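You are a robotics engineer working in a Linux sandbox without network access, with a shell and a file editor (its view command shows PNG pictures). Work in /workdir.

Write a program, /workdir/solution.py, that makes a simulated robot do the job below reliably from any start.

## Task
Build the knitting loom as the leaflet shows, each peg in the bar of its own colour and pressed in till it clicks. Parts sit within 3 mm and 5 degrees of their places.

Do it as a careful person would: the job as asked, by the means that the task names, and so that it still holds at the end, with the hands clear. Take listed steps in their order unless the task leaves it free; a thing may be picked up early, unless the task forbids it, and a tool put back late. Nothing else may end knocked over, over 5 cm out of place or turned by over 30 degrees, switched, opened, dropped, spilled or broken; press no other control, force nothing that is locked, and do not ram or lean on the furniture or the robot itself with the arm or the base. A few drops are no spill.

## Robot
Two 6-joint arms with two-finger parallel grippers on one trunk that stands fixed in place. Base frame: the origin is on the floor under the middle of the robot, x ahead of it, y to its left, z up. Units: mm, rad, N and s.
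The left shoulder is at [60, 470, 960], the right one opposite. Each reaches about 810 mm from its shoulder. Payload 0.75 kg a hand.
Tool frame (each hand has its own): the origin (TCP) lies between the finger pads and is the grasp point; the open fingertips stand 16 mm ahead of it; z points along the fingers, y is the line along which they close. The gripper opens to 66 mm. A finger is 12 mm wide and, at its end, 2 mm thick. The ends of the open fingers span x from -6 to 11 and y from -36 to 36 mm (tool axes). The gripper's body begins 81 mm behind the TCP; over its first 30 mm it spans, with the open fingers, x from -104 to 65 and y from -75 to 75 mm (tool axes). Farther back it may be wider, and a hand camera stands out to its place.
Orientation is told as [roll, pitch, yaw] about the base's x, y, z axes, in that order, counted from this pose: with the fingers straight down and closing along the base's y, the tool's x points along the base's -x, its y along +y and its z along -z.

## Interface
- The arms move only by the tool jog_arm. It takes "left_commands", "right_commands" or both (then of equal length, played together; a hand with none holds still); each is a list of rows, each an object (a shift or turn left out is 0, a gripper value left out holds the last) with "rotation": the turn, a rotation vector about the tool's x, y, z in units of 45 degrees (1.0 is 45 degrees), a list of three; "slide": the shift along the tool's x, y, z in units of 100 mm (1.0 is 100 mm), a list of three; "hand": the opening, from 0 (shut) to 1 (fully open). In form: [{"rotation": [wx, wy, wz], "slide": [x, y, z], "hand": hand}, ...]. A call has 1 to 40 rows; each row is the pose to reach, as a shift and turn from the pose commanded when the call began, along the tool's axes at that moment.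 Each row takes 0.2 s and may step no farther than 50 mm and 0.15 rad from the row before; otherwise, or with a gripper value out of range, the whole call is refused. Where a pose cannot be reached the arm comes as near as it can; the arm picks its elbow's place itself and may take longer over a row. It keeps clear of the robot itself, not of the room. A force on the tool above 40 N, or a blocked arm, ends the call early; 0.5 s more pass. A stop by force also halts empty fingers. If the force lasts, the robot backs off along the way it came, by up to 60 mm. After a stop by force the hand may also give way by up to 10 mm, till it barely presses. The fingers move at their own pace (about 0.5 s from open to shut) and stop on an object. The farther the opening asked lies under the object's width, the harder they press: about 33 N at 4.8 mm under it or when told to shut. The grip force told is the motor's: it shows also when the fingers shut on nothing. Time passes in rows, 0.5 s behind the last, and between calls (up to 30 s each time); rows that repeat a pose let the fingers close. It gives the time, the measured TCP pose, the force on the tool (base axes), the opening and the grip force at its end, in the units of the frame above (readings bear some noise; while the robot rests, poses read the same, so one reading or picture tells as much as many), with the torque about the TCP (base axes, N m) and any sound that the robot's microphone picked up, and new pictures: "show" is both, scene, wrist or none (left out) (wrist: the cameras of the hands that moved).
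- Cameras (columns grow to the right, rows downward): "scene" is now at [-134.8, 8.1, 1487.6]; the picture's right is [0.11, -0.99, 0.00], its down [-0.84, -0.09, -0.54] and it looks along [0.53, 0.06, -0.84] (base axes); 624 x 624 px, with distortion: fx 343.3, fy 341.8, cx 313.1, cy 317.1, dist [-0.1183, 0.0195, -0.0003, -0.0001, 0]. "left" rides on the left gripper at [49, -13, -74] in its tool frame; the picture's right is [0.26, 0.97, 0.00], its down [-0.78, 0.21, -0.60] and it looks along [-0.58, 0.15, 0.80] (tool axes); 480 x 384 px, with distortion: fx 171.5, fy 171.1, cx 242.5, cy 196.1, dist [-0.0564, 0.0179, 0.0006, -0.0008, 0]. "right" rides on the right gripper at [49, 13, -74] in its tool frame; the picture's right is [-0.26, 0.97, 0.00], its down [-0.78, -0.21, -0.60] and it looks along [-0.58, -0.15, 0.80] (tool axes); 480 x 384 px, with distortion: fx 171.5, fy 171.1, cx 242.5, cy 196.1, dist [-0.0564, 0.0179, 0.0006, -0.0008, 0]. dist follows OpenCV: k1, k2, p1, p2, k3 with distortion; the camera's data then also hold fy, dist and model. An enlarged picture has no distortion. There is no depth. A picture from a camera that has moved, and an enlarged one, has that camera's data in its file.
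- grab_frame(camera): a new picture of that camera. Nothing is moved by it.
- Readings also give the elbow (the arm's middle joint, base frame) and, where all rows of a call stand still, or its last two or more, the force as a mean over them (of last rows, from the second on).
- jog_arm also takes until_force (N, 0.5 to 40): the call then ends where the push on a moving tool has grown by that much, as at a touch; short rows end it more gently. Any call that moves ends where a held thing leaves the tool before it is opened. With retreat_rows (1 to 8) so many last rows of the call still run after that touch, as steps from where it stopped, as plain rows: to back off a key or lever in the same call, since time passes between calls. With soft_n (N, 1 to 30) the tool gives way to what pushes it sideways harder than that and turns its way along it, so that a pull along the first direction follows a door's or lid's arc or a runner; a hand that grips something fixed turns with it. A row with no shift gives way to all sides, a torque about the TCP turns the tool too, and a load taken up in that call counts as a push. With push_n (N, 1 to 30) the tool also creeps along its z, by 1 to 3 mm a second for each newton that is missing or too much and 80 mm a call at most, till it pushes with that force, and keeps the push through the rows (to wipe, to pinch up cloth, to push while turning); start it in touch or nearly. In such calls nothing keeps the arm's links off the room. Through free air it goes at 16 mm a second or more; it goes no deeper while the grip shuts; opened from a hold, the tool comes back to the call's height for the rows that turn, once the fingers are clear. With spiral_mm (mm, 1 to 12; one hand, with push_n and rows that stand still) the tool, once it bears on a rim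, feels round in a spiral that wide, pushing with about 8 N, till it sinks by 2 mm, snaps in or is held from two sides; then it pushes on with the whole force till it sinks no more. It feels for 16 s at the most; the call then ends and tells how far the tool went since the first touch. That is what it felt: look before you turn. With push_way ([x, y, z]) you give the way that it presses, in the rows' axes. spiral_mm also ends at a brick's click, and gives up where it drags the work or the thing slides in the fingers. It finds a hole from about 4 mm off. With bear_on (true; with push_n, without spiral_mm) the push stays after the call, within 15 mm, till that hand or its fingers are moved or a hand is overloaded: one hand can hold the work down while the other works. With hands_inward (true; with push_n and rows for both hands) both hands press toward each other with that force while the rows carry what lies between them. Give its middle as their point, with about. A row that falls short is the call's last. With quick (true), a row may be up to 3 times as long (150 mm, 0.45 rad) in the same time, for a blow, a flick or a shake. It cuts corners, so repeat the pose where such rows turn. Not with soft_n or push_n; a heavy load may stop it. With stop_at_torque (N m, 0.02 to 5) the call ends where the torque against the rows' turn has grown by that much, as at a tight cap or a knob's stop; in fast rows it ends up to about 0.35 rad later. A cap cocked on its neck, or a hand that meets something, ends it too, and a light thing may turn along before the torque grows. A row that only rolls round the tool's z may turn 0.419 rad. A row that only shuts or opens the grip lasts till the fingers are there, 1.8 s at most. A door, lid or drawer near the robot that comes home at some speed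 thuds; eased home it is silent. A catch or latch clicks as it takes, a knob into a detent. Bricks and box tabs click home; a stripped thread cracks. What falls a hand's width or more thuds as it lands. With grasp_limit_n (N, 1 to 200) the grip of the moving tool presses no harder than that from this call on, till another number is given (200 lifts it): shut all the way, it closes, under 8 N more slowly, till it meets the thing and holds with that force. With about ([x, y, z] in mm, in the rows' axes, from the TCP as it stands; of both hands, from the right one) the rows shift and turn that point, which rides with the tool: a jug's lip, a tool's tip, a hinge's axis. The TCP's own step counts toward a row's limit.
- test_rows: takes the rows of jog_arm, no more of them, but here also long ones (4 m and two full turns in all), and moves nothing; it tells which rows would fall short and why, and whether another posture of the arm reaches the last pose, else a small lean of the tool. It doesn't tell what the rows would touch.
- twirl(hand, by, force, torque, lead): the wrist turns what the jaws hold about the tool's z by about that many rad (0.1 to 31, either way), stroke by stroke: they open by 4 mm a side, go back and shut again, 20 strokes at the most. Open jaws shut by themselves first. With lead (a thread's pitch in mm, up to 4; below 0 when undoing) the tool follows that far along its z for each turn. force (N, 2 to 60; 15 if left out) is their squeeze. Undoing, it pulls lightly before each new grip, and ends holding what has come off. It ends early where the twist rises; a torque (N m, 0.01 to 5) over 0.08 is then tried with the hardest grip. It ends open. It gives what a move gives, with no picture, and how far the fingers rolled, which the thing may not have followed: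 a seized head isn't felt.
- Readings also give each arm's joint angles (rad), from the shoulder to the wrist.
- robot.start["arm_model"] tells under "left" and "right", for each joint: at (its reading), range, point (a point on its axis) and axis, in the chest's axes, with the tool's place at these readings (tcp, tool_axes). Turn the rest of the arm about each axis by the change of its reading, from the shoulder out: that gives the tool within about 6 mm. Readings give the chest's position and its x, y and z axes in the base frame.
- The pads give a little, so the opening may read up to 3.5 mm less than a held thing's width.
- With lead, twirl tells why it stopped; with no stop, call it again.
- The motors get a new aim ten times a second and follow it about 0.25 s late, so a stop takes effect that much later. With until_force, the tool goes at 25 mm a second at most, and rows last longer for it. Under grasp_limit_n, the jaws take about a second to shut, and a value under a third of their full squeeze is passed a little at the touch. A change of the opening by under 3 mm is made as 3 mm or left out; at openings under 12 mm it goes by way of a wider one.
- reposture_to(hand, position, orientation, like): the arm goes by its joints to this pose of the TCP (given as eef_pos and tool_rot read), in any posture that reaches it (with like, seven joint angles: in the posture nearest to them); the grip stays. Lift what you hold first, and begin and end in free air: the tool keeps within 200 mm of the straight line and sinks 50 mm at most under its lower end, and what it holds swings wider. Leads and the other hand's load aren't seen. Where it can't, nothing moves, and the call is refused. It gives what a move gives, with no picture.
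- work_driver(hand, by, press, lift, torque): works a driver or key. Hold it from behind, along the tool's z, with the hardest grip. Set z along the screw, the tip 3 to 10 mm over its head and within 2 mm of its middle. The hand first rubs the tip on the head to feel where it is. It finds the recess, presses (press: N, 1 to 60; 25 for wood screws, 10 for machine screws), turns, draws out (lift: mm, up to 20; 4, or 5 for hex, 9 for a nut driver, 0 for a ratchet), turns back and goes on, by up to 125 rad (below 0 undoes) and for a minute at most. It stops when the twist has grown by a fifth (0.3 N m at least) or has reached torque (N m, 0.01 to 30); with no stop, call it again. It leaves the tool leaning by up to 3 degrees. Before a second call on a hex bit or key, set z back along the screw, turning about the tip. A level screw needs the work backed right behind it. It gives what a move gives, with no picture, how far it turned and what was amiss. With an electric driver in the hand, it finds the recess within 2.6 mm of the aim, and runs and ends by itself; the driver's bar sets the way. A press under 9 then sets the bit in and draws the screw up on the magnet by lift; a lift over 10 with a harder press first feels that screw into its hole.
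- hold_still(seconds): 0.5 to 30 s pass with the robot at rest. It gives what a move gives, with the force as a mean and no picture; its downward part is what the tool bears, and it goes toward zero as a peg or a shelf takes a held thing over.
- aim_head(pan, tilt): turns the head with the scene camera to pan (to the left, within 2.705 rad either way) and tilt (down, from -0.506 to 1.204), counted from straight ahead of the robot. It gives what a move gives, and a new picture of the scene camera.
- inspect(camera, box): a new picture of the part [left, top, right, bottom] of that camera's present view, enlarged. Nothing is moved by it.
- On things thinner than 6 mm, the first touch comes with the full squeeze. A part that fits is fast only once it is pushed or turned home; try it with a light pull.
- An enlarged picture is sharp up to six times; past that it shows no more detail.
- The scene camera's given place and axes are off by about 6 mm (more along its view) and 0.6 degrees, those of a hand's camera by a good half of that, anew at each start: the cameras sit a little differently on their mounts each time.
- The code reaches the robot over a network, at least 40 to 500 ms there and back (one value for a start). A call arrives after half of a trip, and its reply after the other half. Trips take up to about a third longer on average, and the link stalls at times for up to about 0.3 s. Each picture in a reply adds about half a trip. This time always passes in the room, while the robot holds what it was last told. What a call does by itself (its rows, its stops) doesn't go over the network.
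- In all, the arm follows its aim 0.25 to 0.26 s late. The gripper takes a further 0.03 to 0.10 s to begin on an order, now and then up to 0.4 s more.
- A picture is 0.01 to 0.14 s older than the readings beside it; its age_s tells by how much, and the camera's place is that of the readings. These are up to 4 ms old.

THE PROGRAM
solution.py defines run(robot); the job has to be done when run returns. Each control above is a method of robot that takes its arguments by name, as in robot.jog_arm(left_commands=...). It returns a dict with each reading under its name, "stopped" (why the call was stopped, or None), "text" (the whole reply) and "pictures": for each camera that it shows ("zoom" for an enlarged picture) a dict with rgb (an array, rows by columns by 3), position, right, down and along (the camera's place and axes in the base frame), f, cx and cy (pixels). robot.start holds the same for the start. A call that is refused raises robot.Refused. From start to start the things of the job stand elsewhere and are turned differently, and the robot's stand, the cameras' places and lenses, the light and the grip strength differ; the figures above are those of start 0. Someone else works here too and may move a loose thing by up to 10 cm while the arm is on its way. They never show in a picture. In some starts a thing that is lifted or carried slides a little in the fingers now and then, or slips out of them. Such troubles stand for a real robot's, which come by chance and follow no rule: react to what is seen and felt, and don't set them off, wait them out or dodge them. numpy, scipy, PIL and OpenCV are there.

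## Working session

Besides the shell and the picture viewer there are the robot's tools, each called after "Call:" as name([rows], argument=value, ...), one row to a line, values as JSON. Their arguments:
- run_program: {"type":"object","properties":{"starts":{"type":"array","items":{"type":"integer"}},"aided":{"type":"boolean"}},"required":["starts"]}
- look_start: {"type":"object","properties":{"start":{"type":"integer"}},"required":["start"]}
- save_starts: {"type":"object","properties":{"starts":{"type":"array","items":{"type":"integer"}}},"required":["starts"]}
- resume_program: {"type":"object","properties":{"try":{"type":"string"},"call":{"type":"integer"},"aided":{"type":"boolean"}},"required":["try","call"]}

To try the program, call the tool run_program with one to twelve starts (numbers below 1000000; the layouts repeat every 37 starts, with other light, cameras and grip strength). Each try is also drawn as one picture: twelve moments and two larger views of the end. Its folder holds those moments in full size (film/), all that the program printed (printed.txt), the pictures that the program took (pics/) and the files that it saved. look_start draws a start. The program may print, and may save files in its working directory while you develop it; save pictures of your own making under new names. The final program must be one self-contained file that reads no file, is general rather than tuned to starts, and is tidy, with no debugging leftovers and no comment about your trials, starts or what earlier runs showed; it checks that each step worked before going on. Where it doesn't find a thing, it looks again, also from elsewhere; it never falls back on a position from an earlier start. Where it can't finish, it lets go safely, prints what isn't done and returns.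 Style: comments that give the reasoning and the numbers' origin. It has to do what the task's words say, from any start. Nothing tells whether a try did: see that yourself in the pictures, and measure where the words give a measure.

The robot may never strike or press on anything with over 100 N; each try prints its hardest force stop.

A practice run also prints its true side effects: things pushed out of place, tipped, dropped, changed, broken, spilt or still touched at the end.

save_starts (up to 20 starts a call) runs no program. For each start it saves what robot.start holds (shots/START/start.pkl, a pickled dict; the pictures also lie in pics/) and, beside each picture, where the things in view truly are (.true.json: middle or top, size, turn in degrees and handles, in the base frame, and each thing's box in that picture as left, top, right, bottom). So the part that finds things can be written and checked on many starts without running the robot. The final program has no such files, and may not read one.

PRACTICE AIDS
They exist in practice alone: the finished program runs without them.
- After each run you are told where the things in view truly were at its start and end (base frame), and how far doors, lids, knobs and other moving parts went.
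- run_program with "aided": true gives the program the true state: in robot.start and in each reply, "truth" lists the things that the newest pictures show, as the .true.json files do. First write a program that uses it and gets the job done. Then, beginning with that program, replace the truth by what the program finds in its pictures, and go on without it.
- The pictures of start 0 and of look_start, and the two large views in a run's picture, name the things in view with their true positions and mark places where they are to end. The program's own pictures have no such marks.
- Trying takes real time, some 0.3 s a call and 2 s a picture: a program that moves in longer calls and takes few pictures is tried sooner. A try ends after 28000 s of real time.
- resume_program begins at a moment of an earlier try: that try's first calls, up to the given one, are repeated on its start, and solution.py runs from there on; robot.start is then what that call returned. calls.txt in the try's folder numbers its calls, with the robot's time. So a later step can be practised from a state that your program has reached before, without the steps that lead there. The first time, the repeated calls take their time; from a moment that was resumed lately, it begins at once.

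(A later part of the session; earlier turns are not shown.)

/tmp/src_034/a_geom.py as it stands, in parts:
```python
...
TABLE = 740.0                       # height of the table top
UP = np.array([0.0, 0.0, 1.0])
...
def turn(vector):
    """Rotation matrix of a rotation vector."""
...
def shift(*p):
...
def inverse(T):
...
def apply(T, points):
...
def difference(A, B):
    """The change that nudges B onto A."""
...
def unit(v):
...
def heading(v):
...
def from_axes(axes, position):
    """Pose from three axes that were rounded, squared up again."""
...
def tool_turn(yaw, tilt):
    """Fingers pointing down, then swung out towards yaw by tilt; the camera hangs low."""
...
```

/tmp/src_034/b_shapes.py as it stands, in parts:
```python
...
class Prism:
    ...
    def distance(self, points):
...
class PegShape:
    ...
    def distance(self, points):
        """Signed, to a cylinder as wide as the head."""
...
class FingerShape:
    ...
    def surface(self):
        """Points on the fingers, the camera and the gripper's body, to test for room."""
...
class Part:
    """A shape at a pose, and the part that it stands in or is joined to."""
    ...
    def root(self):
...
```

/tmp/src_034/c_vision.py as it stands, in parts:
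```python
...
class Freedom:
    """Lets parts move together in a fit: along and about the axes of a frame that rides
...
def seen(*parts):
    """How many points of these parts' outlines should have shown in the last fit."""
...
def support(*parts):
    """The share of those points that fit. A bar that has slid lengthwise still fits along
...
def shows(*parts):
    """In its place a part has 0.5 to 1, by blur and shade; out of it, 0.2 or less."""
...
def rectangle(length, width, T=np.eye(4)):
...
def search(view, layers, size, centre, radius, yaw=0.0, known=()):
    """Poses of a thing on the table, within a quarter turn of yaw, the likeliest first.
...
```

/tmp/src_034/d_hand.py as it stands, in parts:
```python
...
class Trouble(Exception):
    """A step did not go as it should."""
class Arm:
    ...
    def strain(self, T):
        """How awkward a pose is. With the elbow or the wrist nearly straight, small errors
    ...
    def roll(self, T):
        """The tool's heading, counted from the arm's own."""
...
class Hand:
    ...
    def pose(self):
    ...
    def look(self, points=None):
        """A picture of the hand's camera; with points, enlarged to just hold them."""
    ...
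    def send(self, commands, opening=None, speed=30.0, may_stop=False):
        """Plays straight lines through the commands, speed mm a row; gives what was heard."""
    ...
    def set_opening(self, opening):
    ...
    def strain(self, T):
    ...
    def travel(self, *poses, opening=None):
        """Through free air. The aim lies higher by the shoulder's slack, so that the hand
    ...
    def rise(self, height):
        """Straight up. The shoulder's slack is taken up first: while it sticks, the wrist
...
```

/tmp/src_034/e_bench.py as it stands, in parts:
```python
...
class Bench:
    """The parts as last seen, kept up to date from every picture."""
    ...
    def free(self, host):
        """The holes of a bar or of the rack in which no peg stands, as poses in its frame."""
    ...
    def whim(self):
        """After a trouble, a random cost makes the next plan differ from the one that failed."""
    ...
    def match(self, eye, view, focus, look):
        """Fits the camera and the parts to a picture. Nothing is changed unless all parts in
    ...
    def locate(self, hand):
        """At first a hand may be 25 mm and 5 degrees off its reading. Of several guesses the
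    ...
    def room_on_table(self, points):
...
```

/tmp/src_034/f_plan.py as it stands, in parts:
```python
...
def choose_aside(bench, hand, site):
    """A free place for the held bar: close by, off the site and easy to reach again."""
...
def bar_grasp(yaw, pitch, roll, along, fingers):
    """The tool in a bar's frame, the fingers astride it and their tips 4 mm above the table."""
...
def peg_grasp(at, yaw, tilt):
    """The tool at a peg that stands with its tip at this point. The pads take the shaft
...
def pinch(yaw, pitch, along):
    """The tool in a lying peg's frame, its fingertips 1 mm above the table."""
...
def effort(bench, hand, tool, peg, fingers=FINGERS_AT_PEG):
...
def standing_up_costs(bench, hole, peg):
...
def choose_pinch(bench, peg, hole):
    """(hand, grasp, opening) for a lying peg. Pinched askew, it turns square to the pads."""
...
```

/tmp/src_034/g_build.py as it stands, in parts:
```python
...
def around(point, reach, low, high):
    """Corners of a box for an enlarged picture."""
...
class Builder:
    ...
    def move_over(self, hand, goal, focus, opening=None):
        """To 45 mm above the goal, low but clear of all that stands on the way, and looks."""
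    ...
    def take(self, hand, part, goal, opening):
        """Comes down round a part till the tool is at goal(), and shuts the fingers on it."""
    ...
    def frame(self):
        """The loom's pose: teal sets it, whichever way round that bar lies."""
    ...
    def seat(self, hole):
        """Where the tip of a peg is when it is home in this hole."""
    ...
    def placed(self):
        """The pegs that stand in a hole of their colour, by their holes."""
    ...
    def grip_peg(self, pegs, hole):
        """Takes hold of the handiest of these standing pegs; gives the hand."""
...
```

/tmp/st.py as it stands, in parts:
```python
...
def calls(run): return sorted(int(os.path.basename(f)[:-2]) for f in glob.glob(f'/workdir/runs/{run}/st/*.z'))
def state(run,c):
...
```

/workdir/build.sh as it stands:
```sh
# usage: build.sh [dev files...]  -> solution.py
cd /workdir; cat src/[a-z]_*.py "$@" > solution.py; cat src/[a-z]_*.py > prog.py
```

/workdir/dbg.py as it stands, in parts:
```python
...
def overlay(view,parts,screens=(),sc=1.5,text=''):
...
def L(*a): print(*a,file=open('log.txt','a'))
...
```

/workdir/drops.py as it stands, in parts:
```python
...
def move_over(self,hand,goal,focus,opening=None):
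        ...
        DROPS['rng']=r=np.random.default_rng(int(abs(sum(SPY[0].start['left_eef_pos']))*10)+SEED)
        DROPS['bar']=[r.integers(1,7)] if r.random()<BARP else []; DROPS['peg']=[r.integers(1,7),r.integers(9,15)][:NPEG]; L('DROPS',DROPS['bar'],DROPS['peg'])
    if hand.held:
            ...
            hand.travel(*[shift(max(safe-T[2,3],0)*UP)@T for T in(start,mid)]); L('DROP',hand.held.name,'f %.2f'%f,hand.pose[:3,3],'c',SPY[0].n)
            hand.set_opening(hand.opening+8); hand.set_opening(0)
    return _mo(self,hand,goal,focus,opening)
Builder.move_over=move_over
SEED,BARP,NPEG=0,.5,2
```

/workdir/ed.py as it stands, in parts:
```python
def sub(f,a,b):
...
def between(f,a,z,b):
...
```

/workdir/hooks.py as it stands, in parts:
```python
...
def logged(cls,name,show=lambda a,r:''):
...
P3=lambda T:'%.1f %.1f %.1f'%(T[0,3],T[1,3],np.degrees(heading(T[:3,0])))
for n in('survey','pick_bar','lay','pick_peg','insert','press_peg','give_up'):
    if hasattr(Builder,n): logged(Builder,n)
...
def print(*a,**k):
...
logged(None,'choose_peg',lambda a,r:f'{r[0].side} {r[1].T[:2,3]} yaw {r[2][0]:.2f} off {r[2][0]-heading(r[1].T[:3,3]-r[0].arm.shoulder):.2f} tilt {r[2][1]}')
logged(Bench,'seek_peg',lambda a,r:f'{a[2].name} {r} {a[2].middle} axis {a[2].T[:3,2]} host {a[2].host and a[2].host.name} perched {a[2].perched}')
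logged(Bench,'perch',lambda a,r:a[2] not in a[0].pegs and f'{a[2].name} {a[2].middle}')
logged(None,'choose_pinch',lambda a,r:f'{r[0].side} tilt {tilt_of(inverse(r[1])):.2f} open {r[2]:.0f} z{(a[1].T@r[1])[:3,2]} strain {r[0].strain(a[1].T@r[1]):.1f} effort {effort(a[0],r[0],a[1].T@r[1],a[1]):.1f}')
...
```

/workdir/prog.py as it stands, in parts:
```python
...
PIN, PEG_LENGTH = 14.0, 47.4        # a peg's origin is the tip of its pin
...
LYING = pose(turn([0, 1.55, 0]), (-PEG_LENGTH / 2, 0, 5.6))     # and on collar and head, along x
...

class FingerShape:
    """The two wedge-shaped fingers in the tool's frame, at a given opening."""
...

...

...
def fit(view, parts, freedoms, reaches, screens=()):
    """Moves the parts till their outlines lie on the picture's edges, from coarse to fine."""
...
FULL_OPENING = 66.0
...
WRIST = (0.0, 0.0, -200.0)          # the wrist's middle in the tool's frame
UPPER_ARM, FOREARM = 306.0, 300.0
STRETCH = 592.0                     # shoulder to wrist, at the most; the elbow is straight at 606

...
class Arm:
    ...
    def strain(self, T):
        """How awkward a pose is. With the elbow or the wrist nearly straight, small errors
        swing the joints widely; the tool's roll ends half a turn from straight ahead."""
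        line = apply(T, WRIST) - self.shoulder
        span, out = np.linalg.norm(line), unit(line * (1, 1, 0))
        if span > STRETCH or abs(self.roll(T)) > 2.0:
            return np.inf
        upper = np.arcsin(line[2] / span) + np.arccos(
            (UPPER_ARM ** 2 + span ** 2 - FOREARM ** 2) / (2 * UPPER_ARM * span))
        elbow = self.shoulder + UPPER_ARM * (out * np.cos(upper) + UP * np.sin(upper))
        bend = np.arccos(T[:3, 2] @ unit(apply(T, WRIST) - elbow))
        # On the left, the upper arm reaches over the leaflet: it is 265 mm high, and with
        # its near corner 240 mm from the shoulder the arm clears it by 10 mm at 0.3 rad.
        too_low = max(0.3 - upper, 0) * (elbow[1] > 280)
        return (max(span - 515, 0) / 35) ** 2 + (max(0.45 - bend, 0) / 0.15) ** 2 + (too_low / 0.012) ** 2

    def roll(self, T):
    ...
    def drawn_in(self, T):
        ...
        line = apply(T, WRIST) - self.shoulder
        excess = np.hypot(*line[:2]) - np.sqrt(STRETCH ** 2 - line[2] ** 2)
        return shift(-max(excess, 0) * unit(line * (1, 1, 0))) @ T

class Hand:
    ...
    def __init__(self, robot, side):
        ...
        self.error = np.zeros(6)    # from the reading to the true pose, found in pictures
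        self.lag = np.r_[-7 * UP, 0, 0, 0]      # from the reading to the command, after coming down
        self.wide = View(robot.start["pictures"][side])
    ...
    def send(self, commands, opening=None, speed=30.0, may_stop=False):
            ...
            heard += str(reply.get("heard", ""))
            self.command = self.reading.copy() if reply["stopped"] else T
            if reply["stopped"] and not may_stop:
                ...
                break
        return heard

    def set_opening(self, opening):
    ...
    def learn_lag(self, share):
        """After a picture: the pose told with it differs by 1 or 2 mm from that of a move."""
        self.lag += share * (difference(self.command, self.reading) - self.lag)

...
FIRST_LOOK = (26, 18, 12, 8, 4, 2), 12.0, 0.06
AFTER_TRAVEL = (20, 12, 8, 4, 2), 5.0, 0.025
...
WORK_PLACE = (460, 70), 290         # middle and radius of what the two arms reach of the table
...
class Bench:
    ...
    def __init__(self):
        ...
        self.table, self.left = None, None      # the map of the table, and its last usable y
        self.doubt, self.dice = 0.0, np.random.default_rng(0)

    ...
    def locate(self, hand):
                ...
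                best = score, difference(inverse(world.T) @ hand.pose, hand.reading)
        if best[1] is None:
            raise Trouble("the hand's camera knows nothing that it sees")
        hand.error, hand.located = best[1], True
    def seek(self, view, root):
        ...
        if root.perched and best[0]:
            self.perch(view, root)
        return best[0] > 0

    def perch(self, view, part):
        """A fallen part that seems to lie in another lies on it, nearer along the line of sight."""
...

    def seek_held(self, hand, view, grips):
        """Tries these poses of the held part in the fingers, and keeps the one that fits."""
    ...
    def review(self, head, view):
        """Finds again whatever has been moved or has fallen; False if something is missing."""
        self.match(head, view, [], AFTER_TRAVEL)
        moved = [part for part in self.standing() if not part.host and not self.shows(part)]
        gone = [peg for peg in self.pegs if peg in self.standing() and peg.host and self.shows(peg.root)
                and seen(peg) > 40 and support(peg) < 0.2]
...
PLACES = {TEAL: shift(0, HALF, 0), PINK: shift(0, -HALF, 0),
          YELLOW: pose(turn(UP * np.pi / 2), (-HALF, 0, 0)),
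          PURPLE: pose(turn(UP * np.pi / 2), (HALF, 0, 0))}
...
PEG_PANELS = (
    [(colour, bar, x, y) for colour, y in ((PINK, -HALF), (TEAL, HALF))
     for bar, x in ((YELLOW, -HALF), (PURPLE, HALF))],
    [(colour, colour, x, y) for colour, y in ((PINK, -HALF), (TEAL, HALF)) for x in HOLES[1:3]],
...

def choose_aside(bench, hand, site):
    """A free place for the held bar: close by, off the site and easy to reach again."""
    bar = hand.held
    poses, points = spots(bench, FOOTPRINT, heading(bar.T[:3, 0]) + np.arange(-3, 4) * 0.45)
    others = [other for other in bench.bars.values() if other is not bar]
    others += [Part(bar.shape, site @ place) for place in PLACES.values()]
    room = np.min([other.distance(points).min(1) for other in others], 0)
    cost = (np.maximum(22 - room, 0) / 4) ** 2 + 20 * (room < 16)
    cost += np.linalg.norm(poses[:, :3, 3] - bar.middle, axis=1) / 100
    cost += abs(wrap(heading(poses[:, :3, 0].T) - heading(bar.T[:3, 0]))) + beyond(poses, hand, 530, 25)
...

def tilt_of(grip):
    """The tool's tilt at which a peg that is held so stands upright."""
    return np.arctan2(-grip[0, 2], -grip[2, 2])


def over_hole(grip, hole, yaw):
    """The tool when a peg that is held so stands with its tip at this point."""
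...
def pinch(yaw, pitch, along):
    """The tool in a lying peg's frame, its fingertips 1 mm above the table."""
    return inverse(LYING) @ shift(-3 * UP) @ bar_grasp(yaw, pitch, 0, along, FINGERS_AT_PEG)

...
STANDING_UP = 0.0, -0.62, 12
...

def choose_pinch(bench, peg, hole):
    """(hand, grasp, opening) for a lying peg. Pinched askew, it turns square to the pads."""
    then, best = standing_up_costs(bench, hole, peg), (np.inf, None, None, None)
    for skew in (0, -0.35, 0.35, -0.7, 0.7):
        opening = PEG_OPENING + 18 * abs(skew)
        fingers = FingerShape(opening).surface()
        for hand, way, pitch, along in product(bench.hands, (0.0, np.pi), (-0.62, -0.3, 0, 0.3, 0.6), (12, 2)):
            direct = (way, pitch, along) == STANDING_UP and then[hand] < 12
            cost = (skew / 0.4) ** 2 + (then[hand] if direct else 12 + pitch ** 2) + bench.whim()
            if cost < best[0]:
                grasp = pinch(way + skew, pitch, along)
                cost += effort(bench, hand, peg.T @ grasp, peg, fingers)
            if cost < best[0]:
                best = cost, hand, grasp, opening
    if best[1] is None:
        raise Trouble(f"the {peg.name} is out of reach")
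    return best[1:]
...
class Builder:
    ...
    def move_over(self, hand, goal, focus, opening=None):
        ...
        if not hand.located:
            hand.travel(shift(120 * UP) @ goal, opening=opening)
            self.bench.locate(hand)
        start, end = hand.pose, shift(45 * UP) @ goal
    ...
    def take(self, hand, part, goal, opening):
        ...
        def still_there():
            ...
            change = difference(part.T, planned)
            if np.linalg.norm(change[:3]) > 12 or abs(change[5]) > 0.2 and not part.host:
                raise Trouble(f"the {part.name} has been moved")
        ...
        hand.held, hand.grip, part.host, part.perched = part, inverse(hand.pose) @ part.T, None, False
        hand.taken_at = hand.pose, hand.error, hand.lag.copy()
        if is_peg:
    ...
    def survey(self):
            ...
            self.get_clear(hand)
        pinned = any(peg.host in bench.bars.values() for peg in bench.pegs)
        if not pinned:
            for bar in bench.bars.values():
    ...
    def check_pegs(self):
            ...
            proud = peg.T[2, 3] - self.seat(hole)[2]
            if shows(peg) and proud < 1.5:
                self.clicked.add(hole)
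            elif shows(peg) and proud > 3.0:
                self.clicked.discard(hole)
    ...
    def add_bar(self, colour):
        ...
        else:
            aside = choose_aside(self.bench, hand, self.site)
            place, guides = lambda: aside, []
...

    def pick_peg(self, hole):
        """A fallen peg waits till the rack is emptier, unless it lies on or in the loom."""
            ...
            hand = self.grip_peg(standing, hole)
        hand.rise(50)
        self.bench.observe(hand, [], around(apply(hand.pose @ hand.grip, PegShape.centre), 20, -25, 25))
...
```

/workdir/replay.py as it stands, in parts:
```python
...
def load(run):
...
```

```bash
cd /workdir; cat ed.py; cat resume.sh; cat > /tmp/e.py <<'E'
from ed import *
# ---- arm
sub('d','''STRETCH = 592.0 ''','''BODY, TRUNK = (-10, 0, -100), 272   # the robot keeps this point of the gripper beyond x = 262
USUAL_LAG = np.r_[-7 * UP, 0, 0, 0]
STRETCH = 592.0 ''')
between('d','''        """How awkward a pose is.''','''        # On the left, the upper arm''','''        """How awkward a pose is. With the elbow or the wrist nearly straight, small errors
        swing the joints widely; the tool's roll ends half a turn from straight ahead."""
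        line = apply(T, WRIST) - self.shoulder
        span, out = np.linalg.norm(line), unit(line * (1, 1, 0))
        if span > STRETCH or abs(self.roll(T)) > 2.0 or apply(T, BODY)[0] < TRUNK:
            return np.inf
        upper = np.arcsin(line[2] / span) + np.arccos(
            (UPPER_ARM ** 2 + span ** 2 - FOREARM ** 2) / (2 * UPPER_ARM * span))
        elbow = self.shoulder + UPPER_ARM * (out * np.cos(upper) + UP * np.sin(upper))
        forearm = unit(apply(T, WRIST) - elbow)
        # The shoulder's range ends at 0.155 rad, and a wrist that bends upward flips over.
        if upper < 0.17 or T[:3, 2] @ np.cross(np.cross(UP, out), forearm) < -0.05:
            return np.inf
        bend = np.arccos(T[:3, 2] @ forearm)
''')
sub('d','np.sqrt(STRETCH ** 2 - line[2] ** 2)','np.sqrt(max(STRETCH ** 2 - line[2] ** 2, 0))')
sub('d','self.lag = np.r_[-7 * UP, 0, 0, 0]      # from','self.lag = USUAL_LAG        # from')
sub('d','''        self.lag += share * (difference(self.command, self.reading) - self.lag)''','''        self.lag = self.lag + share * (difference(self.command, self.reading) - self.lag)''')
between('d','''            self.command = self.reading.copy() if reply''','''        return heard
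''','''            # A stop resets the command to where the hand is; so does, untold, a pose out of reach.
            trail = difference(T, self.reading)
            short = not may_stop and (np.linalg.norm(trail[:3]) > 45 or np.linalg.norm(trail[3:]) > 0.2)
            self.command = T
            if reply["stopped"] or short:
                self.command, self.lag = self.reading, USUAL_LAG
                if may_stop:
                    break
                raise Trouble(reply["stopped"] or "the arm falls short")
''')
sub('g','hand.error, hand.lag.copy()','hand.error, hand.lag')
sub('g','''            hand.travel(shift(120 * UP) @ goal, opening=opening)
            self.bench.locate(hand)''','''            # Tilted by over 0.77 rad, the camera would look past the table.
            steep = pose(tool_turn(heading(goal[:3, 3] - hand.arm.shoulder), 0.5), goal[:3, 3])
            hand.travel(shift(120 * UP) @ (goal if goal[2, 2] < -0.72 else steep), opening=opening)
            self.bench.locate(hand)''')
# ---- aside
between('f','def choose_aside','''    cost = (np.maximum(22 - room''','''def choose_aside(bench, hand, site):
    """A free place for the held bar: close by, off the site and easy to reach again."""
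    bar = hand.held
    poses, points = spots(bench, FOOTPRINT, heading(bar.T[:3, 0]) + np.arange(-3, 4) * 0.45)
    loom = np.einsum("nji,nkj->nki", poses[:, :3, :3], apply(site, LOOM_FOOTPRINT) - poses[:, None, :3, 3])
    others = [other for other in bench.bars.values() if other is not bar]
    others += [Part(bar.shape, site @ place) for place in PLACES.values()]
    room = np.min([other.distance(points).min(1) for other in others] + [bar.shape.distance(loom).min(1)], 0)
''')
sub('g','choose_aside(self.bench, hand, self.site)','choose_aside(self.bench, hand, self.frame() if self.joined else self.site)')
# ---- pegs' check
sub('g','''        pinned = any(peg.host in bench.bars.values() for peg in bench.pegs)
''','''        pinned = self.placed()
        for hole, peg in pinned.items():
            peg.T = shift(self.seat(hole))      # or the errors of fit after fit would add up
''')
sub('g','proud < 1.5','proud < 2.2'); sub('g','proud > 3.0','proud > 3.2')
# ---- fallen pegs
sub('b','''class FingerShape:''','''def peg_at(middle, axis):
    """A peg's pose from its middle and the way to its head; x points down, as in LYING."""
    across = unit(np.cross(UP + (1e-3, 0, 0), axis))
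    return from_axes([np.cross(across, axis), across, axis], middle - axis * PEG_LENGTH / 2)


class FingerShape:''')
sub('e','''        self.doubt, self.dice''','''        self.lookout = None                     # where the head's camera is
        self.doubt, self.dice''')
sub('e','''            self.perch(view, root)''','''            root.T, root.perched = self.perch(root, root.T, 60 * root.T[:3, 0], 5.4)''')
between('e','    def perch(','    def seek_held','''    def gap(self, part, points):
        return min(other.distance(points).min() for other in self.standing() if other is not part)

    def perch(self, part, T, half, thickness):
        """A fallen part that seems to lie in another lies on it, nearer along the line of
        sight. Gives that pose, and whether it is another than T."""
        middle = apply(T, part.shape.centre)
        spine, sight = middle + np.outer(np.linspace(-1, 1, 21), half), self.lookout - middle
        for height in range(0, 60, 2):
            lift = sight * height / sight[2]
            if self.gap(part, spine + lift) > thickness:
                break
        return shift(lift) @ T, height > 0

    def lookalikes(self, peg, T):
        """(pose, perched, host) for each rest of a loose peg that the head may take for T:
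        upright on its pin, flat either way round, or leaning on something."""
        middle = apply(T, peg.shape.centre)
        sight = (self.lookout - middle) / (self.lookout - middle)[2]
        level = unit(T[:3, 2] - sight * T[2, 2])
        rising = unit(sight - level * (sight @ level))
        slopes = np.r_[0.02, 0.3, 0.65, 1.0, -0.3, -0.65, -1.0]
        for axis in [UP] + [way * level * np.cos(a) + rising * np.sin(a) for a in slopes for way in (1, -1)]:
            height = max(5.6, 5 * np.hypot(*axis[:2]) + abs(axis[2]) * PEG_LENGTH / 2)
            T, lifted = self.perch(peg, peg_at(middle + sight * (TABLE + height - middle[2]), axis),
                                   20 * axis, 3.5)
            leaning = 0.05 < abs(axis[2]) < 1
            if not leaning or self.gap(peg, apply(T, np.outer((5, 15, 25, 35, 45), UP))) < 11:
                yield T, lifted or leaning, None

    def fit_peg(self, view, peg, guesses, reaches, screens=()):
        """Moves the peg to that one of the guesses with which most of its outline fits."""
        screens = [part for part in self.standing() if part is not peg] + list(screens)
        best = 0.0, peg.T, peg.perched, peg.host
        for peg.T, perched, host in list(guesses):
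            play = ([0.4, 0.4, 3, 0.02, 0.02, 0] if host else
                    [4, 4, 3, 0.2, 0.2, 0.1] if perched else [4, 4, 0, 0, 0, 0.1])
            fit(view, [peg], [Freedom([peg], play, shift(peg.middle))], reaches, screens)
            # Its two more freedoms let a perched peg fit a little better than it deserves.
            score = shows(peg) * seen(peg) * support(peg) * (0.9 if perched else 1)
            if score > best[0]:
                best = score, peg_at(peg.middle, peg.T[:3, 2]), perched, host
        score, peg.T, peg.perched, peg.host = best
        return score > 0

    def seek_peg(self, view, peg):
        """A peg that is not where it was has dropped into a free hole, or lies somewhere."""
        others = [part for part in self.standing() if part is not peg]
        spots = search(view, [([peg.colour], TABLE + 6, rectangle(PEG_LENGTH, 10), 4)], PEG_LENGTH,
                       *WORK_PLACE, known=[part for part in others if part.colour == peg.colour])
        spots = [T for T in spots if self.room_on_table(T[:3, 3]) > 0][:3]
        guesses = [guess for T in spots for guess in self.lookalikes(peg, T @ LYING)]
        guesses += [(host.T @ socket, False, host) for host in others if host not in self.pegs
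                    for socket in self.free(host)]
        return self.fit_peg(view, peg, guesses, (7, 4, 2))

''')
sub('e','''        self.match(head, view, [], AFTER_TRAVEL)
''','''        self.match(head, view, [], AFTER_TRAVEL)
        self.lookout = view.T[:3, 3]
''')
between('g','    def pick_peg(','''        hand.rise(50)''','''    def examine(self, peg):
        """From the head alone, a fallen peg's ends and its slope are easily mistaken."""
        hand, goal = min(((hand, peg_grasp(peg.middle, heading(peg.middle - hand.arm.shoulder), tilt))
                          for tilt in (0.2, 0.4, 0.6) for hand in self.hands),
                         key=lambda option: option[0].strain(option[1]) + self.bench.whim())
        hand.located = False
        self.move_over(hand, goal, [], FULL_OPENING)
        if not self.bench.fit_peg(hand.look(around(peg.middle, 35, -20, 30)), peg,
                                  self.bench.lookalikes(peg, peg.T), FIRST_LOOK[0], [hand.fingers()]):
            raise Trouble(f"cannot make out how the {peg.name} lies")

    def pick_peg(self, hole):
        """A fallen peg waits till the rack is emptier, unless it lies on or in the loom."""
        pegs = [peg for peg in self.bench.pegs
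                if peg.colour == hole[0] and peg not in self.placed().values()]
        standing = [peg for peg in pegs if peg.host]
        fallen = next((peg for peg in pegs if not peg.host and (
            not standing or np.linalg.norm(peg.middle - self.frame()[:3, 3]) < 75)), None)
        if fallen:
            self.examine(fallen)
        if fallen and fallen.T[2, 2] < 0.97:
            hand, grasp, opening = choose_pinch(self.bench, fallen, self.seat(hole))
            self.take(hand, fallen, lambda: fallen.T @ grasp, opening)
        else:
            hand = self.grip_peg([fallen] if fallen else standing, hole)
''')
sub('g','''abs(change[5]) > 0.2 and not part.host''','''abs(change[5]) > 0.2 and (not is_peg or part.T[2, 2] < 0.97)''')
between('f','def choose_pinch','''    if best[1] is None:
        raise Trouble(f"the {peg.name} is out''','''def choose_pinch(bench, peg, hole):
    """(hand, grasp, opening) for a lying or leaning peg. Pinched askew, it turns square to the pads."""
    then, best = standing_up_costs(bench, hole, peg), (60.0, None, None, None)
    for skew in (0, -0.35, 0.35, -0.7, 0.7):
        opening = PEG_OPENING + 18 * abs(skew)
        fingers = FingerShape(opening).surface()
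        for hand, way, pitch, along in product(
                bench.hands, (0.0, np.pi), (-1.0, -0.62, -0.3, 0, 0.3, 0.6, 1.0), (12, 2)):
            direct = (way, max(pitch, -0.62), along) == STANDING_UP and then[hand] < 12
            cost = (skew / 0.4) ** 2 + (then[hand] if direct else 12 + pitch ** 2) + bench.whim()
            if cost < best[0]:
                grasp = pinch(way + skew, pitch, along)
                cost += effort(bench, hand, peg.T @ grasp, peg, fingers)
            if cost < best[0]:
                best = cost, hand, grasp, opening
''')
sub('f','''    return inverse(LYING) @ shift(-3 * UP) @ bar_grasp(yaw, pitch, 0, along, FINGERS_AT_PEG)''','''    tips = FINGERS_AT_PEG[FINGERS_AT_PEG[:, 2] > 0]
    return inverse(LYING) @ shift(-3 * UP) @ bar_grasp(yaw, pitch, 0, along, tips)''')
sub('f','\n\n\n\n\ndef tilt_of','\n\n\ndef tilt_of')
E
python3 /tmp/e.py 2>&1 || PYTHONPATH=/workdir python3 /tmp/e.py
```

```text
def sub(f,a,b):
    f='/workdir/'+(f if '.' in f else __import__('glob').glob('/workdir/src/'+f+'_*.py')[0][9:])
    s=open(f).read(); assert s.count(a)==1,(f,s.count(a),a); open(f,'w').write(s.replace(a,b))
def between(f,a,z,b):
    "replace from the start of a up to (not including) z"
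    f='/workdir/'+(f if '.' in f else __import__('glob').glob('/workdir/src/'+f+'_*.py')[0][9:])
    s=open(f).read(); assert s.count(a)==1,(f,s.count(a),a); i=s.index(a); j=s.index(z,i+1) if z else len(s); open(f,'w').write(s[:i]+b+s[j:])
# resume.sh RUN CALL : builds solution.py that goes on from the state saved at that call
cd /workdir; f=$(ls runs/$1*/st/$2.z); echo "RESUME=($2,'$(base64 -w0 $f)')" > /tmp/res.py; sh build.sh dbg.py hooks.py /tmp/res.py
```

```bash
cd /workdir; cat > /tmp/e.py <<'E'
from ed import *
sub('g','''        standing = [peg for peg in pegs if peg.host]
''','''        standing = ([peg for peg in pegs if peg.host in self.bench.bars.values()]
                    or [peg for peg in pegs if peg.host])
''')
sub('drops.py',"DROPS['peg']=[r.integers(1,7),r.integers(9,15)][:NPEG]","DROPS['peg']=[r.integers(1,4),r.integers(5,8),r.integers(10,12)][:NPEG]")
sub('drops.py',"            hand.set_opening(hand.opening+8); hand.set_opening(0)","            if kind=='peg' and DROPS['rng'].random()<.7: hand.send([hand.command@pose(turn(np.r_[DROPS['rng'].normal(0,.15,2),0]))])\n            hand.set_opening(hand.opening+8); hand.set_opening(0)")
sub('drops.py',"SEED,BARP,NPEG=0,.5,2","""SEED,BARP,NPEG=1,0,3
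_hl=Builder.holes_left
Builder.holes_left=lambda self,panels=PEG_PANELS:_hl(self,[p for p in panels if p is not PEG_PANELS[2]])""")
sub('hooks.py',"logged(Bench,'perch',lambda a,r:a[2] not in a[0].pegs and f'{a[2].name} {a[2].middle}')","""_fp=Bench.fit_peg
def fit_peg(self,view,peg,guesses,reaches,screens=()):
    g=list(guesses); ok=_fp(self,view,peg,g,reaches,screens); N2[0]+=1; S=[p for p in self.standing() if p is not peg]+list(screens); fit(view,[peg],[Freedom([peg],[1e-3]*6)],(2,),S)
    L(f'      fit_peg p{N2[0]} c{SPY[0].n} {len(g)} {peg.name} {ok} {peg.middle} axis {peg.T[:3,2]} host {peg.host and peg.host.name} perched {peg.perched} {seen(peg):.0f}:{support(peg):.2f}',
      'TRUE',sorted([(t['centre'],t['yaw'],t['tilt']) for t in SPY[0].truth or [] if 'peg' in t['name']],key=lambda t:np.linalg.norm(t[0]-peg.middle))[:1])
    cv2.imwrite(f'p{N2[0]}.jpg',overlay(view,[peg],S,1.5,f'p{N2[0]} {ok}')); return ok
Bench.fit_peg=fit_peg; N2=[0]""")
sub('hooks.py',"logged(Bench,'seek_peg',","0 and logged(Bench,'seek_peg',")
sub('hooks.py',"'pick_peg','insert'","'pick_peg','examine','insert'")
E
python3 /tmp/e.py; sh build.sh dbg.py hooks.py drops.py; cat > /tmp/a.py <<'E'
exec(open('/tmp/st.py').read())
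S_={}
for run,tru in (('034_start78',''),('034_start77',''),('034_start75',''),('034_start81',''),('034_start82',''),('034_start87',''),('034_start92',''),('034_start80',''),('034_start76','')):
    log=open(f'runs/{run}/log.txt').read().split('\n'); i=[k for k,l in enumerate(log) if 'seek_peg' in l][0]
    v=int([l for l in log[:i] if l.startswith(' v')][-1][2:5]); c=int([l for l in log[:i] if l.startswith(' v')][-1].split()[1][1:])
    b=state(run,[k for k in calls(run) if k>c][0]); B=b.bench
    exec(open('replay.py').read().split('\n',2)[2]); s=load(run)[v-1]; view=after(s)[0]; B.lookout=view.T[:3,3]
    peg=[p for p in B.pegs if not p.host][0]; t=time.time(); old=peg.middle,peg.T[:3,2]; ok=B.seek_peg(view,peg)
    print(run,ok,*old,'->',peg.middle,peg.T[:3,2],peg.perched,'%.1fs'%(time.time()-t))
E
python3 /tmp/a.py
```

```text
034_start78 True [561.96 108.45 746.09] [0.99 0.14 0.02] -> [563.27 108.85 745.6 ] [0.99 0.14 0.02] False 1.9s
034_start77 True [350.39  39.3  746.09] [-0.64 -0.77  0.02] -> [347.52  39.45 750.93] [ 0.62  0.76 -0.18] True 1.7s
034_start75 True [345.96 -16.48 764.77] [ 0.47 -0.84 -0.27] -> [343.02 -16.59 769.2 ] [ 0.48 -0.82 -0.31] True 1.8s
034_start81 True [493.04  17.69 746.09] [-1.    0.05  0.02] -> [478.58  17.47 763.7 ] [0. 0. 1.] False 1.1s
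034_start82 True [386.15 -13.27 746.09] [ 1.   -0.05  0.02] -> [379.72 -12.81 763.7 ] [0. 0. 1.] False 1.9s
034_start87 True [362.87  58.93 744.37] [ 0.93  0.1  -0.35] -> [363.65  60.57 761.89] [-0.96 -0.21  0.17] True 1.5s
034_start92 True [462.28 -31.76 746.09] [ 1.   -0.06  0.02] -> [446.38 -30.98 763.7 ] [0. 0. 1.] False 1.2s
034_start80 True [418.51 -77.23 763.59] [ 0.96 -0.16 -0.23] -> [413.93 -76.49 769.5 ] [ 0.96 -0.16 -0.24] True 1.9s
034_start76 True [384.36  -6.26 762.43] [ 0.95 -0.03 -0.31] -> [384.21  -6.3  761.96] [ 0.95 -0.03 -0.32] True 1.9s
```

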